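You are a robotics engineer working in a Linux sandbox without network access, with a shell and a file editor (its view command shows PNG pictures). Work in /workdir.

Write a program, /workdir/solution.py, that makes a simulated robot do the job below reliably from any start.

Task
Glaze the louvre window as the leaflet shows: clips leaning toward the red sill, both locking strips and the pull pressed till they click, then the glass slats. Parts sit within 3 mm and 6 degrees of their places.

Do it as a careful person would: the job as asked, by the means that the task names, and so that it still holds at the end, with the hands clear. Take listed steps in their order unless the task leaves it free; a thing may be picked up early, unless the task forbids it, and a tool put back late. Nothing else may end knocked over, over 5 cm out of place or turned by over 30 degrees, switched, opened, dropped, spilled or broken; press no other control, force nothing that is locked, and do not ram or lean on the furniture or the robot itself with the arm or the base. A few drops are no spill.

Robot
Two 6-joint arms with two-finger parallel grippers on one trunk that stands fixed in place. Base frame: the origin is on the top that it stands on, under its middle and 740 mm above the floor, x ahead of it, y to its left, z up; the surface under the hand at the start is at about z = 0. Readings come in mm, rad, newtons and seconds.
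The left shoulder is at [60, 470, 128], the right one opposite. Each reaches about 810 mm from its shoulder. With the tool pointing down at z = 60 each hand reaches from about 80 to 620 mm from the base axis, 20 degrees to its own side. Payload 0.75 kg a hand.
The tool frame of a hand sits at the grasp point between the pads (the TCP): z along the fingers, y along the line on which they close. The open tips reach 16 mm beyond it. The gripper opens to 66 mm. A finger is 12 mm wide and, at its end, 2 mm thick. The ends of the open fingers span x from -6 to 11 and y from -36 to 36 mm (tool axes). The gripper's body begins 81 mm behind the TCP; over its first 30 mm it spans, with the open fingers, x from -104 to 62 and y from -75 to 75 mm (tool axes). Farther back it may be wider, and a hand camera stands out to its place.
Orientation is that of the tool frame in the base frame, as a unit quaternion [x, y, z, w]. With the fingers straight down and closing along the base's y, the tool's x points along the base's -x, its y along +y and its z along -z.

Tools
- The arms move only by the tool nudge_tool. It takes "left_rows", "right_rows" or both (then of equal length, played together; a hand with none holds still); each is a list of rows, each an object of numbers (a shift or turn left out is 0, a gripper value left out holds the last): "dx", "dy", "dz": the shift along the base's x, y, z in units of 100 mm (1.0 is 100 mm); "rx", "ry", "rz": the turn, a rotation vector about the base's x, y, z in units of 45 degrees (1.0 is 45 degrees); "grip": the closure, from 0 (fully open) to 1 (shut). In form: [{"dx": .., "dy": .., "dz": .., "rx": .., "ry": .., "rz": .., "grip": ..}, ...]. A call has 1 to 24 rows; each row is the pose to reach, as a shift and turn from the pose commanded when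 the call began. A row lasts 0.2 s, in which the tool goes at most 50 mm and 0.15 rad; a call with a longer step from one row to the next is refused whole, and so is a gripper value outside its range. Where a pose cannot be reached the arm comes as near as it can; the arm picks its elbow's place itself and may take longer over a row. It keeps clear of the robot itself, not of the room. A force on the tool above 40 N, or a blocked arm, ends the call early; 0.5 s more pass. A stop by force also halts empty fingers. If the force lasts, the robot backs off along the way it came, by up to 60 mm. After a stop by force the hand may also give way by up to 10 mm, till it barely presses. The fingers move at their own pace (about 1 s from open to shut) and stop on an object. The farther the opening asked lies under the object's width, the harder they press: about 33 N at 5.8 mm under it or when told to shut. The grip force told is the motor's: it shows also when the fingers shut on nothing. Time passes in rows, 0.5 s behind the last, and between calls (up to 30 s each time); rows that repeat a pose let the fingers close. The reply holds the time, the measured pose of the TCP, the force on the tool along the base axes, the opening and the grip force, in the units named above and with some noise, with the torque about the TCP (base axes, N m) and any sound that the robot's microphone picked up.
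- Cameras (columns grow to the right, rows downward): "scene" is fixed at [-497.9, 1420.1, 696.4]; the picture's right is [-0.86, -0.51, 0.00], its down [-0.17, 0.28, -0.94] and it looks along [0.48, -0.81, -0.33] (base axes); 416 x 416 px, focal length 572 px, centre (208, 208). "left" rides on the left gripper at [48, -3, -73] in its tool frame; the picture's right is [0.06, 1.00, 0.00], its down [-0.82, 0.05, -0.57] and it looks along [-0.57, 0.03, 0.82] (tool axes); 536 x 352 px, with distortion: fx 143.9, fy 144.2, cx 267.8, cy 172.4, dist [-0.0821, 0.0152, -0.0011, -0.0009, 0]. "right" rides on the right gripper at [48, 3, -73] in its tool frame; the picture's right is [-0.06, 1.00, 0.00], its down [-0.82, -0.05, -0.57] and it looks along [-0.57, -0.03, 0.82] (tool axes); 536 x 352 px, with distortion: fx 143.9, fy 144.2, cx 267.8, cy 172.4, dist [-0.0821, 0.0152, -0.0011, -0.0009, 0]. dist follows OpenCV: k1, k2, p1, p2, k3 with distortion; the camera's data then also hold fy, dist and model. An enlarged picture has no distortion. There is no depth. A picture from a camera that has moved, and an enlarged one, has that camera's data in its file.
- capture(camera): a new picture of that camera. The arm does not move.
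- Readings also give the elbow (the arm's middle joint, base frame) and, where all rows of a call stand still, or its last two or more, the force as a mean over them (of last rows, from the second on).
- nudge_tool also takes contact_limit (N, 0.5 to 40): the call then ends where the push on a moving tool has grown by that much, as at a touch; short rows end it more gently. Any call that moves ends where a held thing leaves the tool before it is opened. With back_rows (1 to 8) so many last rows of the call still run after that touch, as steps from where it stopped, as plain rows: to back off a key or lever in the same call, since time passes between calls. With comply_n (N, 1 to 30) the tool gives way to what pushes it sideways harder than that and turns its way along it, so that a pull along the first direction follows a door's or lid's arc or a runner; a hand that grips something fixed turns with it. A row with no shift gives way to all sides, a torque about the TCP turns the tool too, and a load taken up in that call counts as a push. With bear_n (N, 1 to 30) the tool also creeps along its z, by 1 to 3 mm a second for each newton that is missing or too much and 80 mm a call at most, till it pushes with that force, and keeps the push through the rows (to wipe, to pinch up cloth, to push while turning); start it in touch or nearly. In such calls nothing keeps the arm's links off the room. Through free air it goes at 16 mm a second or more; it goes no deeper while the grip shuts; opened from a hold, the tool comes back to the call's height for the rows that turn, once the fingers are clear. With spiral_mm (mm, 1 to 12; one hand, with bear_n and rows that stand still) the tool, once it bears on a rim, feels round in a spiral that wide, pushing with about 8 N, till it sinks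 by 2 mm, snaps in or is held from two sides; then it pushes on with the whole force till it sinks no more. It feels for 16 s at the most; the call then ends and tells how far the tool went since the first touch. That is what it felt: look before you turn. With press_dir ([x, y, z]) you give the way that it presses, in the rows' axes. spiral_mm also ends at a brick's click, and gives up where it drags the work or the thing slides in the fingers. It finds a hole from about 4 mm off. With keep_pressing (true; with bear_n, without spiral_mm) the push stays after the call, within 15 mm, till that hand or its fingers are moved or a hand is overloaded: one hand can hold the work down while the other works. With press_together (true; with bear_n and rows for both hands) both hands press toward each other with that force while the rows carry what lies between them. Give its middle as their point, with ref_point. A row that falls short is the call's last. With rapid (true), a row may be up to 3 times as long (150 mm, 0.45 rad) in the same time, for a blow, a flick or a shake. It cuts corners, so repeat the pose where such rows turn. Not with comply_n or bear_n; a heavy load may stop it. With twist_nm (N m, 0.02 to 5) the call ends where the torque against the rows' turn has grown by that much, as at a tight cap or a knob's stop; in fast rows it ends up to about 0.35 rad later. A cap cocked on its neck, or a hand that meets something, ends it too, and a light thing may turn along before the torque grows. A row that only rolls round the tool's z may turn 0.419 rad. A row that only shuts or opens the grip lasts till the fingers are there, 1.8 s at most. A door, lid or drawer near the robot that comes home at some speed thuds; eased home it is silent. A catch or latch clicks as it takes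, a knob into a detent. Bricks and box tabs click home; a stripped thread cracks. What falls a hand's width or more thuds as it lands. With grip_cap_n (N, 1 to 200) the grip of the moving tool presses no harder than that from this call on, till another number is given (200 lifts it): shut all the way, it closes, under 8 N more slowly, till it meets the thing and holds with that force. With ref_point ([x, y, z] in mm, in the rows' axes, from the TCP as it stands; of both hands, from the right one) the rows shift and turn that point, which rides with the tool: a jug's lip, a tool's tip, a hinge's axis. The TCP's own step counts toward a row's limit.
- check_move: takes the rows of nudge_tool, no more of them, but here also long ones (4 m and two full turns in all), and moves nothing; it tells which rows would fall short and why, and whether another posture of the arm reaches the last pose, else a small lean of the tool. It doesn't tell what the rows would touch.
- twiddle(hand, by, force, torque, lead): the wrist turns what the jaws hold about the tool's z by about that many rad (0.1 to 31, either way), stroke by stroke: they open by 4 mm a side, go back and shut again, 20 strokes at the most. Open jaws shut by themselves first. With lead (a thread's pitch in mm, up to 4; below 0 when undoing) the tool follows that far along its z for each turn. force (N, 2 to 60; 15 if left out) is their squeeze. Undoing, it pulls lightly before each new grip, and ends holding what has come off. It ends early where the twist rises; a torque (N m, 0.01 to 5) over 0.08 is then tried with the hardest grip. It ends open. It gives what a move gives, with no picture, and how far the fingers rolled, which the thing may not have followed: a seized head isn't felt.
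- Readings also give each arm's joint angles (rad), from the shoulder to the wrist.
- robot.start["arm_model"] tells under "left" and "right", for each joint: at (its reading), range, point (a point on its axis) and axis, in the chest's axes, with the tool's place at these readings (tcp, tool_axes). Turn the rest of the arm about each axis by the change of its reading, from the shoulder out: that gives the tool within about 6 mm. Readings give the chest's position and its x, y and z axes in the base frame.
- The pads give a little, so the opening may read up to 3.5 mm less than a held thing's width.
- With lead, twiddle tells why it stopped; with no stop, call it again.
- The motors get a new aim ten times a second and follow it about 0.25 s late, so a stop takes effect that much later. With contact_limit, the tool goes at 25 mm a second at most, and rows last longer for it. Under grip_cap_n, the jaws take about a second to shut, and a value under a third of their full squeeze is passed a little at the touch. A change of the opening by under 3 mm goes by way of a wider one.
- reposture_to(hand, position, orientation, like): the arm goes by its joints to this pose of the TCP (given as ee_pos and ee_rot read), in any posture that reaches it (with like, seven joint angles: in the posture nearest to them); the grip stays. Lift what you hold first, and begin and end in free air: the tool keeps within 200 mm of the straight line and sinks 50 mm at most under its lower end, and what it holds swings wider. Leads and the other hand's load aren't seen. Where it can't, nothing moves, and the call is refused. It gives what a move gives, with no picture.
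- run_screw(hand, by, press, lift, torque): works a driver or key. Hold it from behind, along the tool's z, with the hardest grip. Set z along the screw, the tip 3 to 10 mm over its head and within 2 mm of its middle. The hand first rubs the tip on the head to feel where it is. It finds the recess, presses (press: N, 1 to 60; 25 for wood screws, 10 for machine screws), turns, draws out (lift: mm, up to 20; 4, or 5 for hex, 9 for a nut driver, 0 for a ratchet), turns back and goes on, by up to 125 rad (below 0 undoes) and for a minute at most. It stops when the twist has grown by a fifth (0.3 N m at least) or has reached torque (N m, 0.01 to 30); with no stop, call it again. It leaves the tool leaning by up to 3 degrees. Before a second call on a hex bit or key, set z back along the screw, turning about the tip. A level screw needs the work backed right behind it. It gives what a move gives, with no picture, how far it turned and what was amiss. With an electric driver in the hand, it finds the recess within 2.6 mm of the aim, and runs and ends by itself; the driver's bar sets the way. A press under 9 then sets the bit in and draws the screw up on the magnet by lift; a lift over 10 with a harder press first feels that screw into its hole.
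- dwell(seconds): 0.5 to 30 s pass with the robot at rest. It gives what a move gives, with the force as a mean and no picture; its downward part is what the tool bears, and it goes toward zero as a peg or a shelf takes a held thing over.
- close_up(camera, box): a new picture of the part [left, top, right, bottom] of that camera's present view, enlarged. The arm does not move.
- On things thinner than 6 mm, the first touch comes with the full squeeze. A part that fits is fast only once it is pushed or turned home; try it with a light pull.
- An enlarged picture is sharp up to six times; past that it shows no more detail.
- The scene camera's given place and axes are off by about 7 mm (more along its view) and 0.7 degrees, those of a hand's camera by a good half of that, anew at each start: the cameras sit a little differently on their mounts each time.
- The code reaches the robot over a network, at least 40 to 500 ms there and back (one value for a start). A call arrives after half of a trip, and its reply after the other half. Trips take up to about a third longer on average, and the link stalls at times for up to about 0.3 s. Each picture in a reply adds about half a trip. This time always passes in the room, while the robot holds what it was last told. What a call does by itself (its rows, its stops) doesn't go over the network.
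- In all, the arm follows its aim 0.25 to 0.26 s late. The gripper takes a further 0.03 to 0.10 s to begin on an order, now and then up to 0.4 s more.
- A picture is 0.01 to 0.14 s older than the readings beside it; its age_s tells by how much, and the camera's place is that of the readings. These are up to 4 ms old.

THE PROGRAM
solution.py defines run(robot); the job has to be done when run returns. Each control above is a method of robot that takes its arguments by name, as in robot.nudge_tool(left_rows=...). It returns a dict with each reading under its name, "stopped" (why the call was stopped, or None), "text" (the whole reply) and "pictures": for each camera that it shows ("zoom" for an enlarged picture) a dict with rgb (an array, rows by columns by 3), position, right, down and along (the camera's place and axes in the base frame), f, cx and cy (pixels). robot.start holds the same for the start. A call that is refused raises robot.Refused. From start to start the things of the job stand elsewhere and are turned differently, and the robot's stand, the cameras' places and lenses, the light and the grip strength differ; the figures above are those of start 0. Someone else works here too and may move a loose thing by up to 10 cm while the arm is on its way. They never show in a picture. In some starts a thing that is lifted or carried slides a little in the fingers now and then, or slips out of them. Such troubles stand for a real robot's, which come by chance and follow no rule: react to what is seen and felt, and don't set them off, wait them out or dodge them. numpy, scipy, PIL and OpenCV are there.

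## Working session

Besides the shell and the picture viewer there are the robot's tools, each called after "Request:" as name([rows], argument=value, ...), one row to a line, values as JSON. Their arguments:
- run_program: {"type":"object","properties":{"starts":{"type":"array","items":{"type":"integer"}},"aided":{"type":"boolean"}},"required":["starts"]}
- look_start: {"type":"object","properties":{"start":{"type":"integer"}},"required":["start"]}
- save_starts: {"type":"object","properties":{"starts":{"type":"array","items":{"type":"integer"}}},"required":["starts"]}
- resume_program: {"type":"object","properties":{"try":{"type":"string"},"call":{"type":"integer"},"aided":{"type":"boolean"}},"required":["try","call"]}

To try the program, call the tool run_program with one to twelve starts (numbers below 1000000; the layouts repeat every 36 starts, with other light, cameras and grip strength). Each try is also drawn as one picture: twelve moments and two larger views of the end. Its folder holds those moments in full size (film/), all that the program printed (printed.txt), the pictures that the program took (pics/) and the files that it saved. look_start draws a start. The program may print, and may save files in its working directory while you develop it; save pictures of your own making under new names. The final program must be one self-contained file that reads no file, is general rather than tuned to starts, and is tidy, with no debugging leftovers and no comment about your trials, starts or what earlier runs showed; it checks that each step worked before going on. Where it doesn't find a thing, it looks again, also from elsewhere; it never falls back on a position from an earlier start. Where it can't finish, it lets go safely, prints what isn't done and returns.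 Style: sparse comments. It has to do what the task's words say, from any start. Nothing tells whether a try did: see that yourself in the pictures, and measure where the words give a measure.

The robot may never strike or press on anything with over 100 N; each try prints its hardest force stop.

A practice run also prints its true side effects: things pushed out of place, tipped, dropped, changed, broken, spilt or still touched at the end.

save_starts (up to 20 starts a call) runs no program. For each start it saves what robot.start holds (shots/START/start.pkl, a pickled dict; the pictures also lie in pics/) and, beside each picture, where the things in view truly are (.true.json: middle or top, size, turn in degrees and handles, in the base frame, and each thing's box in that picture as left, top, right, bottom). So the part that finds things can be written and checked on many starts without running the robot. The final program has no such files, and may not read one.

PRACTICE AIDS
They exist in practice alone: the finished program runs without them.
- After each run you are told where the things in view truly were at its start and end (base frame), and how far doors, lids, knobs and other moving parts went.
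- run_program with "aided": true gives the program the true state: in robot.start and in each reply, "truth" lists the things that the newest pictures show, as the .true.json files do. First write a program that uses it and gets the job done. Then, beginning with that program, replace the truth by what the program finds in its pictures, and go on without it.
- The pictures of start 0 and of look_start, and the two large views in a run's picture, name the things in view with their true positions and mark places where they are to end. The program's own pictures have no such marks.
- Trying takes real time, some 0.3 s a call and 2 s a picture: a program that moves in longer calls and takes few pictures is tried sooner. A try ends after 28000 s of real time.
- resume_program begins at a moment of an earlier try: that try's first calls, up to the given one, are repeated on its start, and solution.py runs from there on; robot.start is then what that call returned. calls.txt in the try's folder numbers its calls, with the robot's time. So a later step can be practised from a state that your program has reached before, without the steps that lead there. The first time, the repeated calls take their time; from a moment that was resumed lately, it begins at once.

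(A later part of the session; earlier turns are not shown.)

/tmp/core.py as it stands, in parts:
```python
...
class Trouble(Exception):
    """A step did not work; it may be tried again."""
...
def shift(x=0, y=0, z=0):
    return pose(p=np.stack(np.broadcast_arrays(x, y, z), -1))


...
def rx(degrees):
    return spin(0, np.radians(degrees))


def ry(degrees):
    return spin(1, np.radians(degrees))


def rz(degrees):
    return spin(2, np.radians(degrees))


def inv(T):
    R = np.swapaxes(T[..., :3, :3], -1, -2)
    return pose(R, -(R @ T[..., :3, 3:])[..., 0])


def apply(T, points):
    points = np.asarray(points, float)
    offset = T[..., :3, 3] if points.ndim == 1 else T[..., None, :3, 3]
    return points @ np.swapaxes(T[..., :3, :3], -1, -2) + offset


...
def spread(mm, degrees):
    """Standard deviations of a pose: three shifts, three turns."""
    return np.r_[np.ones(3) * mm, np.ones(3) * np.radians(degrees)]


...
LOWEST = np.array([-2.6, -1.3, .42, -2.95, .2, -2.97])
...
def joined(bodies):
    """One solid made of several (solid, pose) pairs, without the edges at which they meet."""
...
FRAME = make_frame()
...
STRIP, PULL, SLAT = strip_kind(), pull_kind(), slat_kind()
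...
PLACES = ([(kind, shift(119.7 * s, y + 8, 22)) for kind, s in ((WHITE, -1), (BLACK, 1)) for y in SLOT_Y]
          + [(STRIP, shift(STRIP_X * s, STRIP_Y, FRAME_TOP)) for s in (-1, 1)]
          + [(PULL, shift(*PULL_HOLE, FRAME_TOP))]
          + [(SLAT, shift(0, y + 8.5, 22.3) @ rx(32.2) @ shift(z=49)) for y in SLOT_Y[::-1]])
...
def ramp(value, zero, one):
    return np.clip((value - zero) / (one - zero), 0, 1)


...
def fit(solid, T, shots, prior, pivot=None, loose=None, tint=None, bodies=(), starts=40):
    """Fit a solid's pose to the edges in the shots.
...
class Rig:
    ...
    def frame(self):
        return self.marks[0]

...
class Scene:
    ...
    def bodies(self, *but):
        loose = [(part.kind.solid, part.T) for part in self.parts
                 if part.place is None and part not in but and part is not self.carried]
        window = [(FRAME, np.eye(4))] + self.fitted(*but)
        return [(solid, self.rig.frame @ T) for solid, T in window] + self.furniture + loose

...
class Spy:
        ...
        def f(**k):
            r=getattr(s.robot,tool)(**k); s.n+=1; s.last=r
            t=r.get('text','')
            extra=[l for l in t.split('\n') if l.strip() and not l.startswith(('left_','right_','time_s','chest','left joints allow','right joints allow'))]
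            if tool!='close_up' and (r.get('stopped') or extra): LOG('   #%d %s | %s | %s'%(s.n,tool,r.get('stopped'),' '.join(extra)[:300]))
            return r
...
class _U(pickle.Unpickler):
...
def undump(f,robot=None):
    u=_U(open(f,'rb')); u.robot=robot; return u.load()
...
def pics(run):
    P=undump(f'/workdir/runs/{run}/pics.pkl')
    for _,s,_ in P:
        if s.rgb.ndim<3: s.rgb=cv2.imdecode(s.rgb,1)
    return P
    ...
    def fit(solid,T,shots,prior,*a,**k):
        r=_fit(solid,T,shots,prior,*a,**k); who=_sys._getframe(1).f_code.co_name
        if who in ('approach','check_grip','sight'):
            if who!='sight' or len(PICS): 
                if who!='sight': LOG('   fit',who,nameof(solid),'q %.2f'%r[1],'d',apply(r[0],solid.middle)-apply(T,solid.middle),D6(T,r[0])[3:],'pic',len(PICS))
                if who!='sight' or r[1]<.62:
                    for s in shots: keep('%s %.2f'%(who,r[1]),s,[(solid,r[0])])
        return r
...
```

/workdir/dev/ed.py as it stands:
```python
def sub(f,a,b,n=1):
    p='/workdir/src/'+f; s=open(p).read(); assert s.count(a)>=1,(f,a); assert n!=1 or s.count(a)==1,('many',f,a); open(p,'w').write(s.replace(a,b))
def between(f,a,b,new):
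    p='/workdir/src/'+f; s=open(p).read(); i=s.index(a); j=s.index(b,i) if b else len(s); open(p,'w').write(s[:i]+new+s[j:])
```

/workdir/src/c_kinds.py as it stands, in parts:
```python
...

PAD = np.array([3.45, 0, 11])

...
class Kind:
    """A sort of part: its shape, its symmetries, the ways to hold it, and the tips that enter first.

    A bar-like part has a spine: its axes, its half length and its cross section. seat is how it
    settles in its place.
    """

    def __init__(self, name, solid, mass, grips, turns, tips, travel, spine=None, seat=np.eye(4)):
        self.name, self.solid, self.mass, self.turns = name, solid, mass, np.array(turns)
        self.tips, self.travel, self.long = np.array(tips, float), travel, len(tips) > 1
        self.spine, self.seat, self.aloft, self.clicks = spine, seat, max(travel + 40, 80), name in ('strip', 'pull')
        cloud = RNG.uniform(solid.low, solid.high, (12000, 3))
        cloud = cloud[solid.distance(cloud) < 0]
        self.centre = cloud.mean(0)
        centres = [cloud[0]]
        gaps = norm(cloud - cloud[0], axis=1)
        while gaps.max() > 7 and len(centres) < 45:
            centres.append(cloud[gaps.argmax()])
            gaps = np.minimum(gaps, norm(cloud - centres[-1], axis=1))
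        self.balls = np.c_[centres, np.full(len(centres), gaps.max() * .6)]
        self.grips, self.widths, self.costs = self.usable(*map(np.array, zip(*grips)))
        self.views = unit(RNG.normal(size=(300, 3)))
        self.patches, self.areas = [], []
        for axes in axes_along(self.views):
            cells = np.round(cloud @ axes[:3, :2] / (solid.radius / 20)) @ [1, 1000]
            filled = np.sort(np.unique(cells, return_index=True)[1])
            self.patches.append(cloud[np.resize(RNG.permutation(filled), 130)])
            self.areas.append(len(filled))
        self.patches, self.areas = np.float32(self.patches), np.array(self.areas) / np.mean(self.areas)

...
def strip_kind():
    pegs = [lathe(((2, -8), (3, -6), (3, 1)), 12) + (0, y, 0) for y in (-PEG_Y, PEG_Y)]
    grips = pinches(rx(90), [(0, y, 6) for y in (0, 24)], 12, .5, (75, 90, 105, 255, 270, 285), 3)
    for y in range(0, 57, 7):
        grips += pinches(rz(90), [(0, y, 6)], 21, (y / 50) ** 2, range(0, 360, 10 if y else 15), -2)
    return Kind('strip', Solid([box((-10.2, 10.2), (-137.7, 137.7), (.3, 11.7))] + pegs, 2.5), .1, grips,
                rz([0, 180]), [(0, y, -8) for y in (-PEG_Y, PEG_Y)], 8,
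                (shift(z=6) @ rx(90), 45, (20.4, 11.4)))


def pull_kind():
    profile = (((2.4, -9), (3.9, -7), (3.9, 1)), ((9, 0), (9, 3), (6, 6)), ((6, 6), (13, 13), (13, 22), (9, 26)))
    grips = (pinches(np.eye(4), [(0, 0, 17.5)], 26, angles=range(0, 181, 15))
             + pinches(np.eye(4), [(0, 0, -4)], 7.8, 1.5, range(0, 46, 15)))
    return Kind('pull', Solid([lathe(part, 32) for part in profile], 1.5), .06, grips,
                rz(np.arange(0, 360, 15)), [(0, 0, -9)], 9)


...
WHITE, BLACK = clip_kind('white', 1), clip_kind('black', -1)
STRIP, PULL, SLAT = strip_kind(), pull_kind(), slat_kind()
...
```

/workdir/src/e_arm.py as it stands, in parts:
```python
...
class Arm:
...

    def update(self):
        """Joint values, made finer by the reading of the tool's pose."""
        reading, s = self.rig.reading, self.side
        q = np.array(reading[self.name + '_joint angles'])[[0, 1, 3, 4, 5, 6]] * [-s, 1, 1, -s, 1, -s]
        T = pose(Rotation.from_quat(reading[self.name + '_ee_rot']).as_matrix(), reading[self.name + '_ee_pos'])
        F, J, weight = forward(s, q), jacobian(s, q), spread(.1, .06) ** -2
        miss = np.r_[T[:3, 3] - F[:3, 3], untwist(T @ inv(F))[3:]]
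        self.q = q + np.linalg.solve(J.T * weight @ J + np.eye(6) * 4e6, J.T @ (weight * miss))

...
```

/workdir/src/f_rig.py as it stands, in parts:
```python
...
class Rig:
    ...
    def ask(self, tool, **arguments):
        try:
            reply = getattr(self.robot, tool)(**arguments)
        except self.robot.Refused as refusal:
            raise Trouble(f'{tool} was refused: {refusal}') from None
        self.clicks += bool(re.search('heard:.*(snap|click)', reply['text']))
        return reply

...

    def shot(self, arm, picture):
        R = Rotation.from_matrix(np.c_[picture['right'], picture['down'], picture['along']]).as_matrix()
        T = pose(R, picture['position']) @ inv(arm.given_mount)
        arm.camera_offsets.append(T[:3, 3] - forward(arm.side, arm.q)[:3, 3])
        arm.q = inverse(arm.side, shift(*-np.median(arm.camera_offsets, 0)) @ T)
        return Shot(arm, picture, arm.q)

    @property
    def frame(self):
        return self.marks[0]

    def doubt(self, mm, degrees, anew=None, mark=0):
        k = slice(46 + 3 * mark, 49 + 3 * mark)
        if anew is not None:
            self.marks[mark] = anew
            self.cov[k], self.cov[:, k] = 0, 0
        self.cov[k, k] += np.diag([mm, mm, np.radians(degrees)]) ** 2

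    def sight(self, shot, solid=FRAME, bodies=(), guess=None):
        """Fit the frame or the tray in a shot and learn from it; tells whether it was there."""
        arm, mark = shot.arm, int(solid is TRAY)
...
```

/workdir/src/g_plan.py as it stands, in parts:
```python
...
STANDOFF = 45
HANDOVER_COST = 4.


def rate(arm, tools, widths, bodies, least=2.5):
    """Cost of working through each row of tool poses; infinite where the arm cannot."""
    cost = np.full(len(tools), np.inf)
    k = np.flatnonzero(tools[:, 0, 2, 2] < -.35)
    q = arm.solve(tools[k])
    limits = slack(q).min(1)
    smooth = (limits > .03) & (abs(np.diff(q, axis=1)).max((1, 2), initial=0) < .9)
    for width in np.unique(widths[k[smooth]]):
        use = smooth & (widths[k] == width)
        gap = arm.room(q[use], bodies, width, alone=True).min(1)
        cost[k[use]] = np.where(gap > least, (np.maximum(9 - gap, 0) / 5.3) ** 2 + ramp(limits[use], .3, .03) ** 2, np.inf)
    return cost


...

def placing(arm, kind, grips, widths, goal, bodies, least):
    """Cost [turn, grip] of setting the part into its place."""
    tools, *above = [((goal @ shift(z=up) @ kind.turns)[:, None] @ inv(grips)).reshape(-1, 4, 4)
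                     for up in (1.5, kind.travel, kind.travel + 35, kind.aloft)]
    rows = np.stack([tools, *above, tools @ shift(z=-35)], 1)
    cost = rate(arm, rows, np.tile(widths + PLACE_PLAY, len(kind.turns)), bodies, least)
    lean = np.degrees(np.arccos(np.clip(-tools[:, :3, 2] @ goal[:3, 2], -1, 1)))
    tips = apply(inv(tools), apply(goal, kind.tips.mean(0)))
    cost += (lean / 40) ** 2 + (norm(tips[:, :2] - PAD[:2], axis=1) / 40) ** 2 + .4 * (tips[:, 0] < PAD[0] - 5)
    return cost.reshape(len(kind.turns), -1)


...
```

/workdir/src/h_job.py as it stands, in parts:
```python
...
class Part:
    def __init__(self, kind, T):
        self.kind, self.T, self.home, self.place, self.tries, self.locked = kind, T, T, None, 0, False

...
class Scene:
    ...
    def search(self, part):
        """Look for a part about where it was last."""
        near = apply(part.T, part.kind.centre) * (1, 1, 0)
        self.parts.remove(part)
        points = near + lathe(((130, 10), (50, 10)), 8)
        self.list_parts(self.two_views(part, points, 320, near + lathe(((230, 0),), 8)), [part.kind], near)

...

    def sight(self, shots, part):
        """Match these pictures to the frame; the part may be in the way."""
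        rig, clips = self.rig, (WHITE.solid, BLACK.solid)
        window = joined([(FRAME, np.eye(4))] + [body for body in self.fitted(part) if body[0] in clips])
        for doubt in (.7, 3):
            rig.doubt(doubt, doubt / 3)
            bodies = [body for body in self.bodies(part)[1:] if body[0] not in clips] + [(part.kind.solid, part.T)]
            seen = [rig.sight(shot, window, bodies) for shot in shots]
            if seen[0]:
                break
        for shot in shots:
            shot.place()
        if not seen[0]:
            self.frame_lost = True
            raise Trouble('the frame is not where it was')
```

View /workdir/v/a.png

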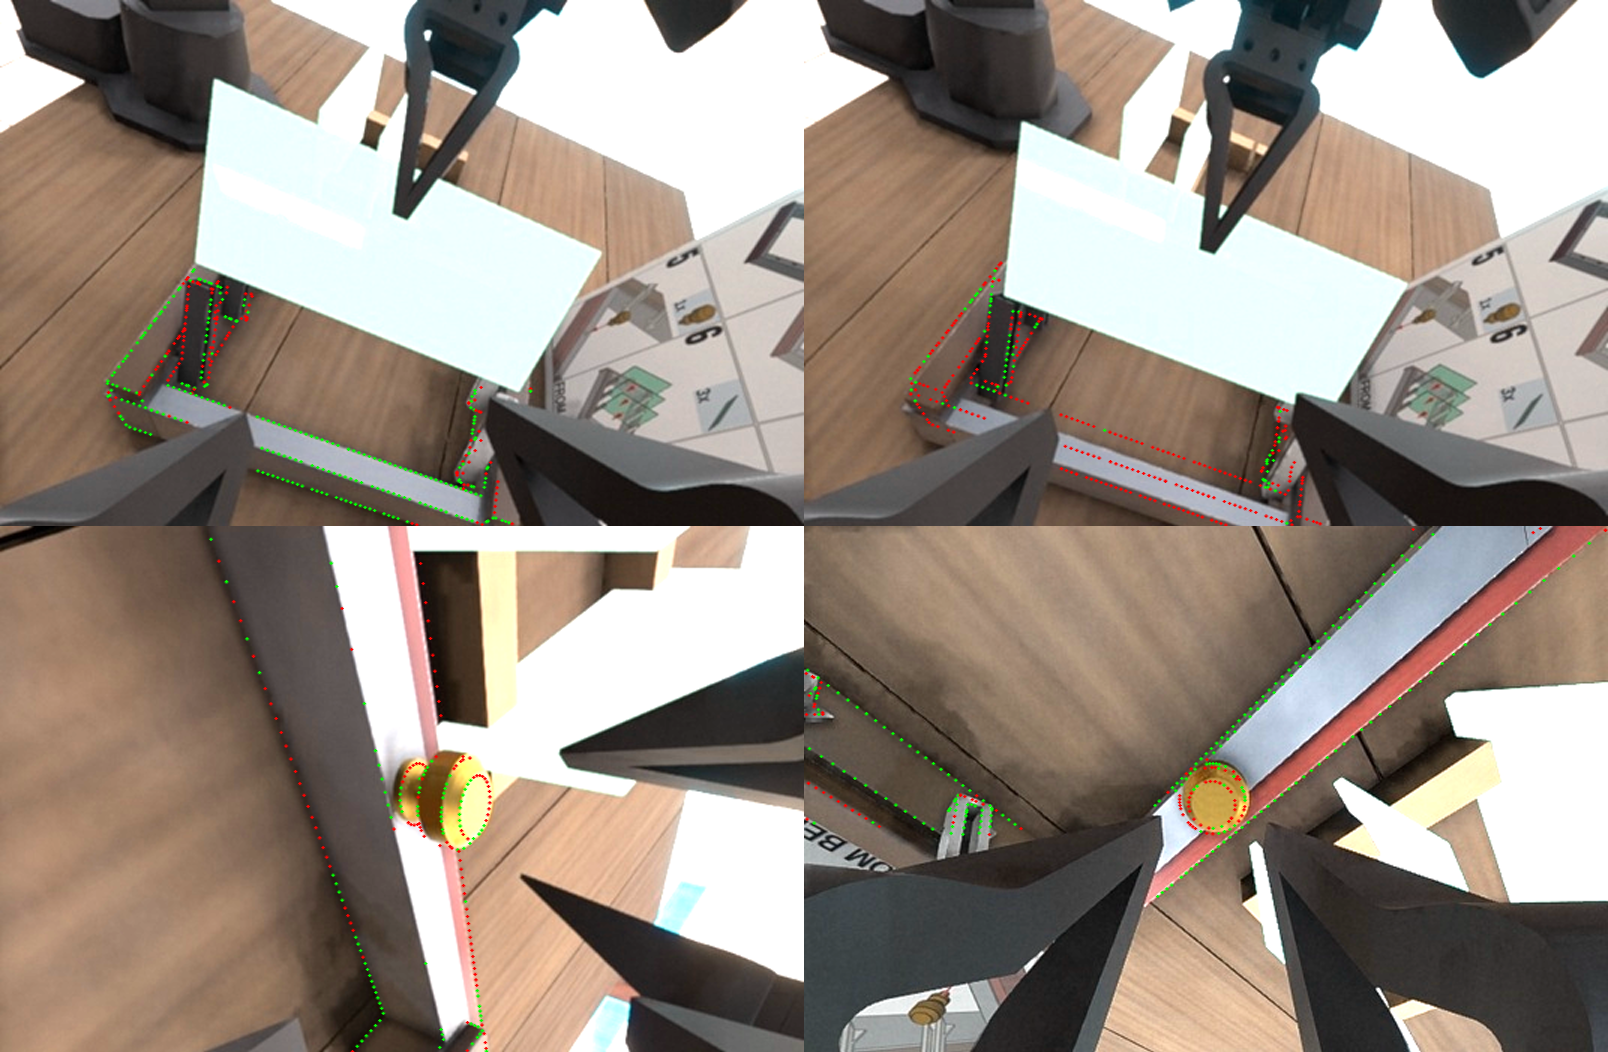

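```bash
cd /workdir; for s in 77 82 83 84 87 90 99; do echo "=== $s"; awk '/^> fill.* 9$/,0' runs/024_start$s/log.txt | grep -E 'tips|END|!!|enter_slat.*z1[0-3]|heights' | cut -c1-140 | head -24; done
```

```text
=== 77
   tips [[0.1, 2.3, 78.8], [0.0, 2.0, 80.9]]
   tips [[4.8, -4.4, 68.3], [4.8, -3.6, 68.2]]
   tips [[4.8, -5.8, 77.5], [4.8, -3.2, 77.2]]
   tips [[-0.2, -1.9, 68.5], [-0.2, 0.5, 68.2]]
   tips [[-0.2, -2.2, 77.6], [-0.3, 1.0, 77.3]]
   tips [[1.7, -4.7, 68.3], [1.7, -3.3, 68.1]]
   tips [[1.5, -5.1, 77.4], [1.5, -2.9, 77.3]]
   tips [[-0.3, -4.1, 68.2], [-0.3, -1.3, 68.0]]
   tips [[-0.6, -3.6, 77.3], [-0.6, -0.4, 77.2]]
   #544 l enter_slat w4.8 z123.9 miss [-1.1 -0.5  0.3] [ 0.2 -0.2  0.1] F [ 3. -1.  1.]
   tips [[-0.8, 1.6, 47.1], [-0.8, 1.3, 45.6]]
   heights [ 2.33 -0.87]
END 9 0.87 off 0.8 apart 1.1 turned 0.6 [-0.41 -0.41  0.53  0.59  0.06 -0.04] False pic 142
   tips [[-0.7, 1.9, 77.7], [-0.7, 2.0, 78.1]]
   #576 l enter_slat w4.8 z125.1 miss [-0.6 -0.4  0.8] [ 0.1 -0.1  0.2] F [14. -6. -3.]
   tips [[-1.1, 2.0, 46.4], [-1.1, 0.7, 45.5]]
   heights [ 0.57 -0.54]
END 10 0.91 off 1.8 apart 2.3 turned 0.5 [-0.23 -1.29  1.22  0.13  0.31 -0.41] False pic 152
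   tips [[0.3, 1.6, 76.3], [0.3, 2.8, 76.7]]
   #609 l enter_slat w4.8 z126.8 miss [-0.5 -0.4  1.2] [-0.2  0.2 -0.1] F [17. -4. -3.]
   tips [[-0.7, 2.7, 47.9], [-0.7, 1.8, 46.2]]
   heights [ 1.72 -0.69]
END 11 0.88 off 1.7 apart 2.6 turned 1.0 [ 0.32  0.68  1.48 -0.92 -0.38 -0.04] False pic 162
=== 82
   tips [[0.0, 1.1, 77.2], [-0.0, 0.5, 79.9]]
   #441 l enter_slat w4.6 z126.6 miss [1.9 0.4 1.7] [ 0.3 -0.2 -0.2] F [-12.  14.  -4.]
   tips [[2.0, 0.5, 42.8], [1.8, 0.8, 53.7]]
   heights [-4.81  6.02]
   tips [[-1.9, 0.6, 81.6], [-1.9, 0.2, 83.5]]
   #451 l enter_slat w4.6 z129.4 miss [4.3 0.9 4.6] [ 0.4 -0.6  0.1] F [0. 2. 4.]
   tips [[-13.9, 2.6, 69.9], [-16.8, 2.2, 33.3]]
   tips [[-14.7, -0.0, 114.4], [-18.0, 0.2, 75.3]]
   #460 l enter_slat w4.6 z126.6 miss [-0.4  0.2  1.8] [ 0.1 -0.1  0.3] F [-14.  15.  -5.]
   tips [[0.4, 0.1, 48.1], [0.4, 0.8, 47.5]]
   heights [0.42 0.22]
END 9 0.87 off 1.5 apart 2.1 turned 1.0 [-0.23 -0.49  1.44 -1.01  0.03 -0.13] False pic 118
   tips [[1.6, -0.9, 77.2], [1.6, -1.3, 77.8]]
   #493 l enter_slat w4.6 z125.6 miss [-0.5  0.4  0.5] [ 0.2 -0.1 -0. ] F [-9.  9. -3.]
   tips [[0.1, 0.2, 46.7], [0.1, 1.2, 46.0]]
   heights [ 0.48 -0.13]
END 10 0.85 off 1.3 apart 1.8 turned 1.2 [-0.34  0.12  1.24  1.16  0.02  0.08] False pic 128
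   tips [[0.2, 0.1, 77.8], [0.2, 0.2, 79.2]]
   #525 l enter_slat w4.6 z124.6 miss [-0.8  0.4  0.5] [-0.1  0.  -0. ] F [-9.  8. -3.]
   tips [[-0.0, 0.4, 46.4], [-0.0, 0.2, 46.0]]
   heights [ 1.29 -0.6 ]
END 11 0.88 off 1.4 apart 1.9 turned 1.0 [ 0.34  0.54  1.27 -0.97 -0.    0.05] False pic 139
=== 83
   tips [[-2.4, -7.7, 72.1], [-2.5, -7.6, 68.7]]
!!  the left arm does not reach
   tips [[-0.2, -3.6, 76.7], [-0.2, -2.0, 75.1]]
!!  the left arm does not reach
   tips [[-2.7, -4.0, 76.2], [-2.7, -4.4, 73.9]]
!!  the left arm does not reach
   tips [[1.0, -4.0, 72.3], [1.0, -6.4, 70.7]]
!!  the left arm does not reach
   tips [[-2.8, -2.2, 73.0], [-2.8, -3.0, 73.5]]
!!  the left arm does not reach
   tips [[-0.1, -2.1, 79.0], [-0.1, -1.3, 78.6]]
!!  the left arm does not reach
   tips [[-1.9, -3.0, 75.7], [-1.9, -3.0, 75.2]]
!!  the left arm does not reach
!!  no free path for the right arm
   tips [[0.3, -2.8, 76.0], [0.3, -2.2, 75.4]]
!!  the left arm does not reach
   tips [[-1.4, -2.7, 75.5], [-1.4, -3.1, 73.5]]
!!  the left arm does not reach
!!  no free path for the right arm
   tips [[-0.3, 0.1, 77.0], [-0.4, 2.0, 72.6]]
!!  the left arm does not reach
   tips [[-0.6, -1.0, 78.0], [-0.6, -0.6, 75.3]]
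!!  the left arm does not reach
=== 84
   tips [[-0.8, -0.3, 80.7], [-0.8, 0.6, 78.3]]
   #515 l enter_slat w4.6 z124.9 miss [-0.1 -0.3  0.2] [ 0.1 -0.  -0.2] F [  9. -16.  -2.]
   tips [[1.0, -1.7, 46.8], [1.0, -0.7, 46.3]]
   heights [-0.42  0.54]
END 9 0.95 off 1.8 apart 3.6 turned 1.5 [-0.87  1.38  0.86  1.27 -0.78  0.1 ] False pic 128
   tips [[0.6, -1.8, 72.6], [0.6, -1.5, 71.1]]
   #551 l enter_slat w4.6 z128.5 miss [-0.4 -0.9 -0.5] [ 0.1  0.  -0.1] F [  6. -18.  -4.]
   tips [[-0.9, -1.0, 46.6], [-1.0, -0.3, 44.5]]
   heights [1.16 0.33]
END 10 0.96 off 1.4 apart 1.6 turned 0.3 [-0.73  0.73  1.01  0.26 -0.08 -0.06] False pic 138
!!  the fingers met something at the slat
   tips [[-1.3, -3.2, 74.9], [-1.3, -2.5, 74.4]]
   #617 r enter_slat w4.6 z123.9 miss [-0.2  0.7 -0.9] [0.  0.  0.2] F [2. 0. 2.]
   tips [[0.1, 0.4, 44.8], [0.1, 0.1, 45.0]]
   heights [-0.73 -0.24]
END 11 0.75 off 1.3 apart 2.3 turned 0.7 [ 0.61  1.11 -0.43  0.56  0.39  0.21] False pic 154
=== 87
   tips [[-0.9, -3.1, 76.8], [-1.0, -3.1, 69.9]]
   #498 l enter_slat w4.6 z124.7 miss [ 0.4 -0.5 -1.8] [-0.2  0.1  0.1] F [-0. -0. -1.]
   tips [[0.1, -0.4, 44.0], [0.1, -0.3, 43.6]]
   heights [ 0.15 -0.25]
END 9 0.58 off 2.6 apart 4.3 turned 3.3 [-0.3  -0.52  2.55 -3.26 -0.15  0.04] False pic 125
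   tips [[-2.8, -2.2, 79.8], [-2.8, -1.4, 77.0]]
   #531 l enter_slat w4.6 z121.9 miss [ 0.7 -0.3 -1.3] [-0.1  0.1  0.2] F [  2. -11.  -0.]
   tips [[0.1, -0.5, 45.0], [0.1, 0.1, 44.9]]
   heights [0.59 1.53]
END 10 0.75 off 2.7 apart 3.1 turned 0.3 [-0.76  0.53  2.54  0.28  0.13 -0.03] False pic 135
   tips [[-3.9, -1.8, 79.3], [-4.0, -0.8, 74.7]]
   #564 l enter_slat w4.6 z123.2 miss [-0.1  0.1 -0.8] [-0.2  0.1 -0.1] F [-1. -8. -3.]
   tips [[-0.4, -1.4, 45.2], [-0.4, -0.5, 44.7]]
   heights [-0.73  0.01]
END 11 0.81 off 2.0 apart 2.3 turned 0.3 [-0.45  1.49  1.22 -0.06  0.27  0.08] False pic 145
=== 90
   tips [[-0.6, -0.3, 79.3], [-0.6, -0.9, 77.9]]
   #799 l enter_slat w4.3 z125.9 miss [-1.   0.2  0.2] [0.3 0.2 0. ] F [  5. -13.  -2.]
   tips [[-1.2, -0.1, 46.9], [-1.3, -0.5, 45.6]]
   heights [ 0.78 -0.26]
END 9 0.78 off 1.4 apart 2.0 turned 0.4 [ 0.84  1.05  0.29  0.17 -0.17 -0.27] False pic 212
   tips [[0.0, -1.3, 80.4], [-0.0, -1.1, 75.3]]
   #834 l enter_slat w4.3 z125.9 miss [-0.6  0.9 -0.3] [-0.1  0.2 -0.2] F [  6. -18.  -3.]
   tips [[-0.2, -0.7, 45.1], [-0.2, 1.1, 44.9]]
   heights [-0.49 -1.28]
END 10 0.92 off 1.0 apart 2.5 turned 0.8 [-0.29  0.98 -0.17 -0.53 -0.36  0.48] False pic 222
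   tips [[-2.1, -4.8, 77.7], [-2.1, -5.6, 76.9]]
   #881 r enter_slat w4.3 z123.8 miss [-0.7  0.6 -0.5] [ 0.1 -0.1  0.2] F [2. 0. 2.]
   tips [[-0.6, 0.7, 44.8], [-0.6, -0.8, 44.5]]
   heights [-0.54  0.02]
END 11 0.88 off 0.9 apart 1.8 turned 0.5 [ 0.01  0.66 -0.57 -0.2   0.   -0.44] False pic 234
=== 99
   tips [[-3.8, -2.0, 76.3], [-3.8, -2.1, 74.7]]
   #553 l enter_slat w4.8 z121.7 miss [-0.  -0.2 -2.3] [-0.1 -0.   0.3] F [ 1. -5.  1.]
   tips [[0.3, -0.5, 43.2], [0.3, -1.5, 43.5]]
   heights [-1.13  0.01]
END 9 0.90 off 2.0 apart 3.1 turned 0.8 [-1.46  1.08  0.72  0.67  0.5  -0.13] False pic 133
   tips [[-0.6, -1.9, 78.6], [-0.6, -0.8, 76.5]]
   #589 l enter_slat w4.8 z123.2 miss [ 0.4  0.  -1.8] [-0.1  0.   0.1] F [ 2. -6.  1.]
   tips [[-0.1, -0.1, 44.0], [-0.1, -0.4, 44.1]]
   heights [-0.33  0.4 ]
END 10 0.81 off 1.4 apart 1.7 turned 0.3 [ 1.09 -0.51  0.72 -0.25 -0.07 -0.11] False pic 143
   tips [[-3.6, -2.2, 77.4], [-3.7, 0.3, 73.1]]
   #625 l enter_slat w4.8 z126.0 miss [ 1.3 -0.2 -1.8] [ 0.1  0.2 -0.3] F [ 1. -8. -1.]
   tips [[-0.1, -0.4, 44.4], [-0.1, 1.1, 44.2]]
   heights [0.53 0.87]
END 11 0.78 off 0.9 apart 1.0 turned 0.1 [-0.02 -0.64  0.7  -0.08 -0.03  0.06] False pic 153
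```

```bash
cd /workdir/dev; cat > m3.py <<'E'
from h import *
import re
for s in (77,78,82,84,87,90,99):
    run=f'024_start{s}'; P=pics(run)
    L=open(f'/workdir/runs/{run}/log.txt').read()
    last={}
    for m in re.finditer(r'END (\d+) .* pic (\d+)',L): last[int(m[1])]=int(m[2])
    for k in (6,7):
        i=last[k]; job=undump(f'/workdir/runs/{run}/k{k+1}.pkl')[0]
        shots=[P[i][1],P[i+1][1]]; row=[]
        for j in range(6):
            kind,place=PLACES[j]; part=[p for p in job.parts if p.place==j][0]
            goal=job.rig.frame@place@kind.seat
            T,q,cov=core.fit(kind.solid,goal,shots,spread((.5,.5,.5),(3,1,1)),goal@shift(0,-8,7),loose=spread(.15,.05),bodies=job.bodies(part))
            top=apply(inv(goal@rx(30))@T@rx(30),(7,0,70))
            row.append('%+.1f(%.2f,%.1f)'%(top[1],q,np.degrees(cov[3,3]**.5)))
        print(s,k,*row)
E
python3 m3.py
```

```text
77 6 -0.2(0.72,1.1) +0.3(0.77,0.4) +0.9(0.72,0.6) +1.5(0.57,1.6) +0.3(0.53,1.4) +0.0(0.00,3.0)
77 7 +0.0(0.00,3.0) +0.0(0.00,3.0) +0.0(0.00,3.0) -0.4(0.63,0.6) -0.0(0.83,0.3) -0.2(0.71,0.7)
78 6 -0.1(0.74,0.7) -0.1(0.71,0.3) -0.1(0.76,0.9) -0.0(0.00,3.0) -0.4(0.61,2.8) -0.0(0.00,3.0)
78 7 +0.5(0.69,2.7) +0.3(0.80,2.1) -0.5(0.84,1.5) -0.6(0.75,1.9) -0.1(0.78,0.4) -0.0(0.71,0.7)
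82 6 -0.5(0.85,0.6) -0.2(0.71,0.5) +0.0(0.81,0.4) -0.5(0.71,2.7) +0.0(0.00,3.0) +0.0(0.00,3.0)
82 7 +0.5(0.75,1.5) +0.4(0.75,1.4) -0.0(0.00,3.0) -0.1(0.77,1.0) -0.1(0.75,0.5) -0.1(0.68,0.7)
84 6 -0.8(0.78,1.0) -0.2(0.73,0.4) +0.2(0.73,1.0) +0.0(0.00,3.0) +0.2(0.61,1.3) -0.7(0.62,1.4)
84 7 -0.0(0.00,3.0) -0.0(0.00,3.0) +1.8(0.72,1.4) +0.4(0.87,0.7) +0.3(0.80,0.3) +0.3(0.67,0.4)
87 6 -0.9(0.82,0.5) +0.2(0.73,0.3) +0.0(0.70,0.5) -0.0(0.00,3.0) -0.0(0.00,3.0) -0.0(0.00,3.0)
87 7 +0.1(0.86,3.0) +0.1(0.89,1.1) -0.0(0.00,3.0) +0.3(0.84,0.8) -0.6(0.73,0.5) +0.2(0.54,0.8)
90 6 +0.6(0.80,0.7) -0.7(0.68,0.7) +1.0(0.85,0.4) +0.2(0.70,2.7) -0.7(0.94,0.9) -0.0(0.00,3.0)
90 7 -0.0(0.00,3.0) -0.0(0.00,3.0) +1.3(0.15,2.8) -0.0(0.86,0.6) +0.3(0.78,0.4) +0.0(0.80,0.8)
99 6 +0.1(0.75,1.2) +0.4(0.83,0.4) +0.1(0.71,0.5) -0.0(0.00,3.0) -0.0(0.00,3.0) -0.0(0.00,3.0)
99 7 -0.0(0.00,3.0) -0.0(0.00,3.0) -0.0(0.00,3.0) +0.1(0.83,0.9) +0.1(0.74,0.4) +0.9(0.76,0.7)
```

```bash
cd /workdir; awk '/^> fill.* 9$/,/^> fill.* 10$/' runs/024_start77/log.txt | grep -v 'stops so far' | cut -c1-150 | sed -n '12,75p'
```

```text
   #498 l back_off w4.8 z147.2 miss [-0.4  0.2 -0.7] [ 0.   0.  -0.1] F [-0. -0. -8.]
   bring left [0.55]
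> insert #498 t928 cpu82 left 9
   sight left True 0.64 [-0.82 -0.13 -0.19 -0.01  0.01 -0.05]
   #501 l insert w4.8 z152.3 miss [ 0.5  0.2 -0.7] [-0.2  0.1  0.1] F [ 15. -10.  -2.]
   sight right True 0.69 [ 1.22 -0.38  0.46 -0.09  0.03  0.05]
   sight left True 0.94 [-0.29 -0.25  0.2  -0.01 -0.01 -0.04]
   fit check_grip slat q 0.96 d [ 0.05 -0.29  2.23] [ 1.31 -0.59 -0.02] pic 121
   tips [[0.1, 2.3, 78.8], [0.0, 2.0, 80.9]]
   #505 l enter_slat w4.8 z157.7 miss [-0.4 -0.7 -0. ] [-0.1 -0.1  0. ] F [14. -9. -1.]
   #506 l settle w4.8 z152.5 miss [ 0.5 -0.4 -0.2] [-0.1 -0.  -0.1] F [14. -8. -1.]
   #508 l enter_slat w4.8 z142.3 miss [13.5  3.6 18.2] [-2.2 -2.9 -0.2] F [14. -2. 17.]
   sight right True 0.85 [-0.03  0.7  -0.12  0.17 -0.04  0.06]
   sight left True 0.91 [-0.1  -0.06  0.01 -0.02 -0.05 -0.05]
   fit check_grip slat q 0.91 d [-0.09  1.41 -0.4 ] [ 0.34 -3.07 -0.43] pic 123
   tips [[4.8, -4.4, 68.3], [4.8, -3.6, 68.2]]
   #511 l insert w4.8 z149.4 miss [ 0.2 -0.3 -1.1] [ 0.1  0.1 -0.1] F [-12.   7.  -6.]
   sight right True 0.82 [ 0.12  0.53  0.04  0.03 -0.05 -0.04]
   sight left True 0.91 [-0.09 -0.03 -0.02 -0.03 -0.03 -0.  ]
   fit check_grip slat q 0.96 d [0.09 0.1  0.21] [-0.17 -0.01  0.32] pic 125
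   tips [[4.8, -5.8, 77.5], [4.8, -3.2, 77.2]]
   #514 l enter_slat w4.8 z156.8 miss [-0.3  0.6 -1.2] [-0.2  0.   0.2] F [-12.   9.  -7.]
   #515 l settle w4.8 z152.8 miss [ 0.4 -0.5 -0.1] [-0.   0.1  0.1] F [15. -9. -0.]
   #517 l enter_slat w4.8 z143.5 miss [10.2 -0.1 19.3] [-2.6 -2.4  0.4] F [15. -7. 14.]
   sight right True 0.82 [ 0.35 -0.6   0.01  0.   -0.03  0.02]
   sight left True 0.80 [ 0.05 -0.05  0.08  0.03 -0.06 -0.03]
   fit check_grip slat q 0.95 d [-0.07  0.92  0.44] [ 0.45 -2.58  0.3 ] pic 127
   tips [[-0.2, -1.9, 68.5], [-0.2, 0.5, 68.2]]
   #520 l insert w4.8 z151.3 miss [-0.1 -0.8 -0.7] [ 0.1  0.1 -0.2] F [-9.  6. -4.]
   sight right True 0.79 [-0.1   0.62  0.01  0.01 -0.02 -0.02]
   sight left True 0.63 [ 0.02 -0.25 -0.07 -0.02  0.   -0.03]
   fit check_grip slat q 0.97 d [0.01 0.48 0.19] [ 0.06 -0.03  0.03] pic 129
   tips [[-0.2, -2.2, 77.6], [-0.3, 1.0, 77.3]]
   #523 l enter_slat w4.8 z156.8 miss [ 0.  -0.9 -0.6] [-0.   0.2 -0.1] F [-11.   6.  -5.]
   #524 l settle w4.8 z151.6 miss [ 0.2 -0.3 -0.7] [ 0.1 -0.1 -0.3] F [13. -9. -3.]
   #526 l enter_slat w4.8 z142.3 miss [12.9  1.1 18.6] [-2.  -3.3  0.2] F [12. -3. 17.]
   sight right True 0.81 [-0.02  0.14 -0.14  0.05  0.02  0.07]
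   sight left False 0.53 [-0.09 -0.31 -0.15  0.   -0.03 -0.01]
   fit check_grip slat q 0.94 d [ 0.46  1.21 -0.46] [-0.5  -3.43 -0.13] pic 132
   tips [[1.7, -4.7, 68.3], [1.7, -3.3, 68.1]]
   #529 l insert w4.8 z149.6 miss [-0.3 -0.5 -0.9] [ 0.2  0.3 -0.2] F [-10.   5.  -5.]
   sight right True 0.78 [-0.41  0.19  0.09  0.02  0.05  0.  ]
   sight left True 0.86 [ 0.05 -0.2  -0.22 -0.03 -0.03 -0.05]
   fit check_grip slat q 0.95 d [-0.13  0.14  0.31] [0.17 0.07 0.02] pic 134
   tips [[1.5, -5.1, 77.4], [1.5, -2.9, 77.3]]
   #532 l enter_slat w4.8 z156.4 miss [ 0.5 -0.  -1.1] [-0.3  0.1 -0.2] F [-11.   8.  -6.]
   #533 l settle w4.8 z152.3 miss [ 0.3 -0.1 -0.1] [-0.1 -0.1 -0.1] F [14. -9. -1.]
   #535 l enter_slat w4.8 z142.8 miss [10.4 -0.7 19.1] [-2.4 -2.5  0.6] F [14. -6. 13.]
   sight right True 0.77 [ 0.24 -0.42 -0.07  0.01 -0.01 -0.02]
   sight left True 0.85 [-0.21  0.08  0.12 -0.02 -0.08  0.07]
   fit check_grip slat q 0.94 d [ 0.4   0.83 -0.29] [-0.67 -2.69  0.26] pic 136
   tips [[-0.3, -4.1, 68.2], [-0.3, -1.3, 68.0]]
   #538 l insert w4.8 z150.2 miss [-0.5 -1.1 -1.2] [ 0.2  0.2 -0.2] F [-10.   5.  -5.]
   sight right True 0.81 [-0.16  0.72  0.16  0.02 -0.01 -0.01]
   sight left True 0.80 [-0.06  0.15 -0.35  0.01 -0.03 -0.  ]
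   fit check_grip slat q 0.95 d [-0.08  0.55  0.33] [ 0.31  0.02 -0.03] pic 138
   tips [[-0.6, -3.6, 77.3], [-0.6, -0.4, 77.2]]
   #541 l enter_slat w4.8 z156.1 miss [-0.  -0.3 -1.2] [0.1 0.  0.1] F [-11.   4.  -4.]
   #542 l settle w4.8 z152.2 miss [ 0.3 -0.6  0. ] [0.1 0.1 0.2] F [13. -7. -2.]
   #544 l enter_slat w4.8 z123.9 miss [-1.1 -0.5  0.3] [ 0.2 -0.2  0.1] F [ 3. -1.  1.]
   sight right True 0.83 [-0.41  0.16 -0.24 -0.01  0.03  0.04]
   sight left True 0.97 [ 0.06  0.08 -0.08 -0.01 -0.02  0.  ]
   fit check_grip slat q 0.92 d [ 0.11 -0.13  0.22] [ 0.11  0.01 -0.02] pic 140
   tips [[-0.8, 1.6, 47.1], [-0.8, 1.3, 45.6]]
```

```bash
cd /workdir; cp -r src /tmp/src_024; cat dev/s5.py; cd dev; python3 - <<'E'
from h import *
for s in (77,78,82,83,84,87,90,99):
    P=pics(f'024_start{s}'); seen=set(); out=[]
    for t,sh,b in P:
        if t.startswith('check_grip') and b[0][0] is SLAT.solid and sh.width<10:
            key=tuple(sh.q.round(1))
            if key not in seen: seen.add(key); out.append('%s %.2f'%(sh.arm.name[0],sh.q[2]))
    print(s,out[:9])
E
```

```text
from h import *
job,_=undump('/workdir/runs/022_start72/k0.pkl')
for a in job.arms: a.errors*=0
def layout(s):
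    t=things(s); g=lambda n:[x for x in t if x['name']==n]
    P=lambda x,z=None: shift(*x['centre'][:2],x['centre'][2] if z is None else z)@rz(x['yaw'])
    F=P(g('louvre window frame')[0],0); B=[]
    for x in g('leaflet'): B.append((LEAFLET,P(x,0)@shift(y=-96.5)))
    S=[P(x) for x in g('glass slat')]
    B.append((SLAT_RACK,shift(*np.mean([x[:2,3] for x in S],0))@rz(90)))
    return F,B,S
if __name__=='__main__':
  print([len(k.grips) for k in (WHITE,STRIP,PULL,SLAT)])
  for s in map(int,sys.argv[1:]) if sys.argv[1:] else range(36):
    F,B,S=layout(s); out=[]
    for k,(kind,place) in enumerate(PLACES):
        bodies=[(FRAME,F)]+[(kk.solid,F@p@kk.seat) for kk,p in PLACES[:k]]+B+[(SLAT.solid,T) for T in S[:min(3,11-k)]]
        plan=Plan(job.arms,kind,F@place,bodies); t=[plan.takers(a,0) for a in job.arms]
        c=[x[0][0] if x else np.inf for x in t]
        out.append('%s%.1f'%('LR'[np.argmin(c)],min(c))+("*" if plan.least<-2 else ""))
        if kind is SLAT:
            out[-1]+='('+','.join('%.0f'%min(99,plan.first(T,[b for b in bodies if not np.allclose(b[1],T)]+[(SLAT.solid,U) for U in S if U is not T])[0]) for T in sorted(S,key=lambda T:T[0,3]))+')' if k!=10 else ''
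    print(s,F[:2,3],round(yaw(F)),*out)
77 ['l 1.14', 'l 1.30', 'l 1.25', 'l 1.34', 'l 1.38', 'l 1.34', 'l 1.43', 'l 1.49', 'l 1.02']
78 ['l 1.81', 'l 1.89']
82 ['l 1.02', 'l 1.02', 'l 1.05', 'l 0.82', 'l 1.36', 'l 1.35', 'l 1.58', 'l 1.59']
83 ['l 0.62', 'l 0.63', 'l 0.65', 'l 0.65']
84 ['l 1.05', 'l 1.24', 'l 0.95', 'l 1.10', 'r 1.54', 'r 1.53']
87 ['l 1.78', 'l 1.84', 'l 1.86', 'l 1.91', 'l 2.14', 'l 2.21']
90 ['l 1.23', 'l 1.40', 'l 0.94', 'l 1.15', 'r 1.62', 'r 1.61']
99 ['l 1.44', 'l 1.45', 'l 1.61', 'l 1.65', 'l 1.72', 'l 1.76']
```

```bash
cd /workdir/dev; cat > e25.py <<'E'
from ed import *
# sounds
sub('f_rig.py',"""        self.clicks += bool(re.search('heard:.*(snap|click)', reply['text']))
""","""        heard = ' '.join(re.findall('heard:.*', reply['text']))
        self.clicks += heard.count('snap') + heard.count('click') - heard.count('pop')
""")
sub('e_arm.py','''    def update(self):
        """Joint values, made''','''    @property
    def push(self):
        return self.rig.reading[self.name + '_force'][2]

    def update(self):
        """Joint values, made''')
# kinds
sub('c_kinds.py','''    A bar-like part has a spine: its axes, its half length and its cross section. seat is how it
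    settles in its place.
''','''    A bar-like part has a spine: its axes, its half length and its cross section. seat is how it
    settles in its place. A part that clicks has buttons: the spots on which to press it.
''')
sub('c_kinds.py',"spine=None, seat=np.eye(4)):","spine=None, seat=np.eye(4), buttons=()):")
sub('c_kinds.py',"self.spine, self.seat, self.aloft, self.clicks = spine, seat, max(travel + 40, 80), name in ('strip', 'pull')",
    "self.spine, self.seat, self.buttons, self.aloft = spine, seat, buttons, max(travel + 40, 80)")
sub('c_kinds.py',"(shift(z=6) @ rx(90), 45, (20.4, 11.4)))","(shift(z=6) @ rx(90), 45, (20.4, 11.4)), buttons=[(0, y, 12) for y in (0, -105, 105)])")
sub('c_kinds.py',"[(0, 0, -9)], 9)","[(0, 0, -9)], 9, buttons=[(0, 0, 26)])")
sub('c_kinds.py',"PAD = np.array([3.45, 0, 11])","PAD, FINGERTIP = np.array([3.45, 0, 11]), np.array([3.45, 0, 16])")
# reach margin
sub('g_plan.py',"""        cost[k[use]] = np.where(gap > least, (np.maximum(9 - gap, 0) / 5.3) ** 2 + ramp(limits[use], .3, .03) ** 2, np.inf)
""","""        strain = ramp(limits[use], .3, .03) ** 2 + 8 * ramp(q[use, :, 2].min(1), .9, LOWEST[2]) ** 2
        cost[k[use]] = np.where(gap > least, (np.maximum(9 - gap, 0) / 5.3) ** 2 + strain, np.inf)
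""")
sub('g_plan.py','''def placing(arm, kind''','''def dipped(end, x, degrees, y=0, swing=0):
    """A slat's change of pose about the lower corner of one end, which is moved outward by x."""
    corner = np.array([116 * end, 0, -45])
    return shift(x * end, y) @ shift(*corner) @ rz(swing) @ ry(degrees * end) @ shift(*-corner)


def placing(arm, kind''')
sub('g_plan.py','''    tools, *above = [((goal @ shift(z=up) @ kind.turns)[:, None] @ inv(grips)).reshape(-1, 4, 4)
                     for up in (1.5, kind.travel, kind.travel + 35, kind.aloft)]
''','''    stages = [shift(z=up) for up in (1.5, kind.travel, kind.travel + 35, kind.aloft)]
    if kind is SLAT:
        stages[1:3] = [shift(z=kind.travel) @ dipped(end, -5, DIP) for end in (-1, 1)]
    tools, *above = [((goal @ stage @ kind.turns)[:, None] @ inv(grips)).reshape(-1, 4, 4) for stage in stages]
''')
sub('g_plan.py',"HANDOVER_COST = 4.\n","HANDOVER_COST = 4.\nDIP = 5\n")
# scene
sub('h_job.py',"self.kind, self.T, self.home, self.place, self.tries, self.locked = kind, T, T, None, 0, False",
    "self.kind, self.T, self.home, self.place, self.tries = kind, T, T, None, 0")
between('h_job.py','    def sight(self, shots, part):',None,'''    def window(self, *but):
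        """The frame as one solid with its clips and strips, and the other bodies."""
        fixed = (FRAME, WHITE.solid, BLACK.solid, STRIP.solid)
        fitted = [body for body in self.fitted(*but) if body[0] in fixed]
        others = [body for body, own in zip(self.bodies(*but)[1:], self.fitted(*but) + [None] * 30)
                  if own is None or own[0] not in fixed]
        return joined([(FRAME, np.eye(4))] + fitted), others

    def sight(self, shots, part):
        """Match these pictures to the frame; the part may be in the way."""
        for doubt in (.7, 3):
            self.rig.doubt(doubt, doubt / 3)
            window, others = self.window(part)
            seen = [self.rig.sight(shot, window, others + [(part.kind.solid, part.T)]) for shot in shots]
            if seen[0]:
                break
        for shot in shots:
            shot.place()
        if not seen[0]:
            self.frame_lost = True
            raise Trouble('the frame is not where it was')
''')
E
python3 e25.py
```

```text
(no output)
```

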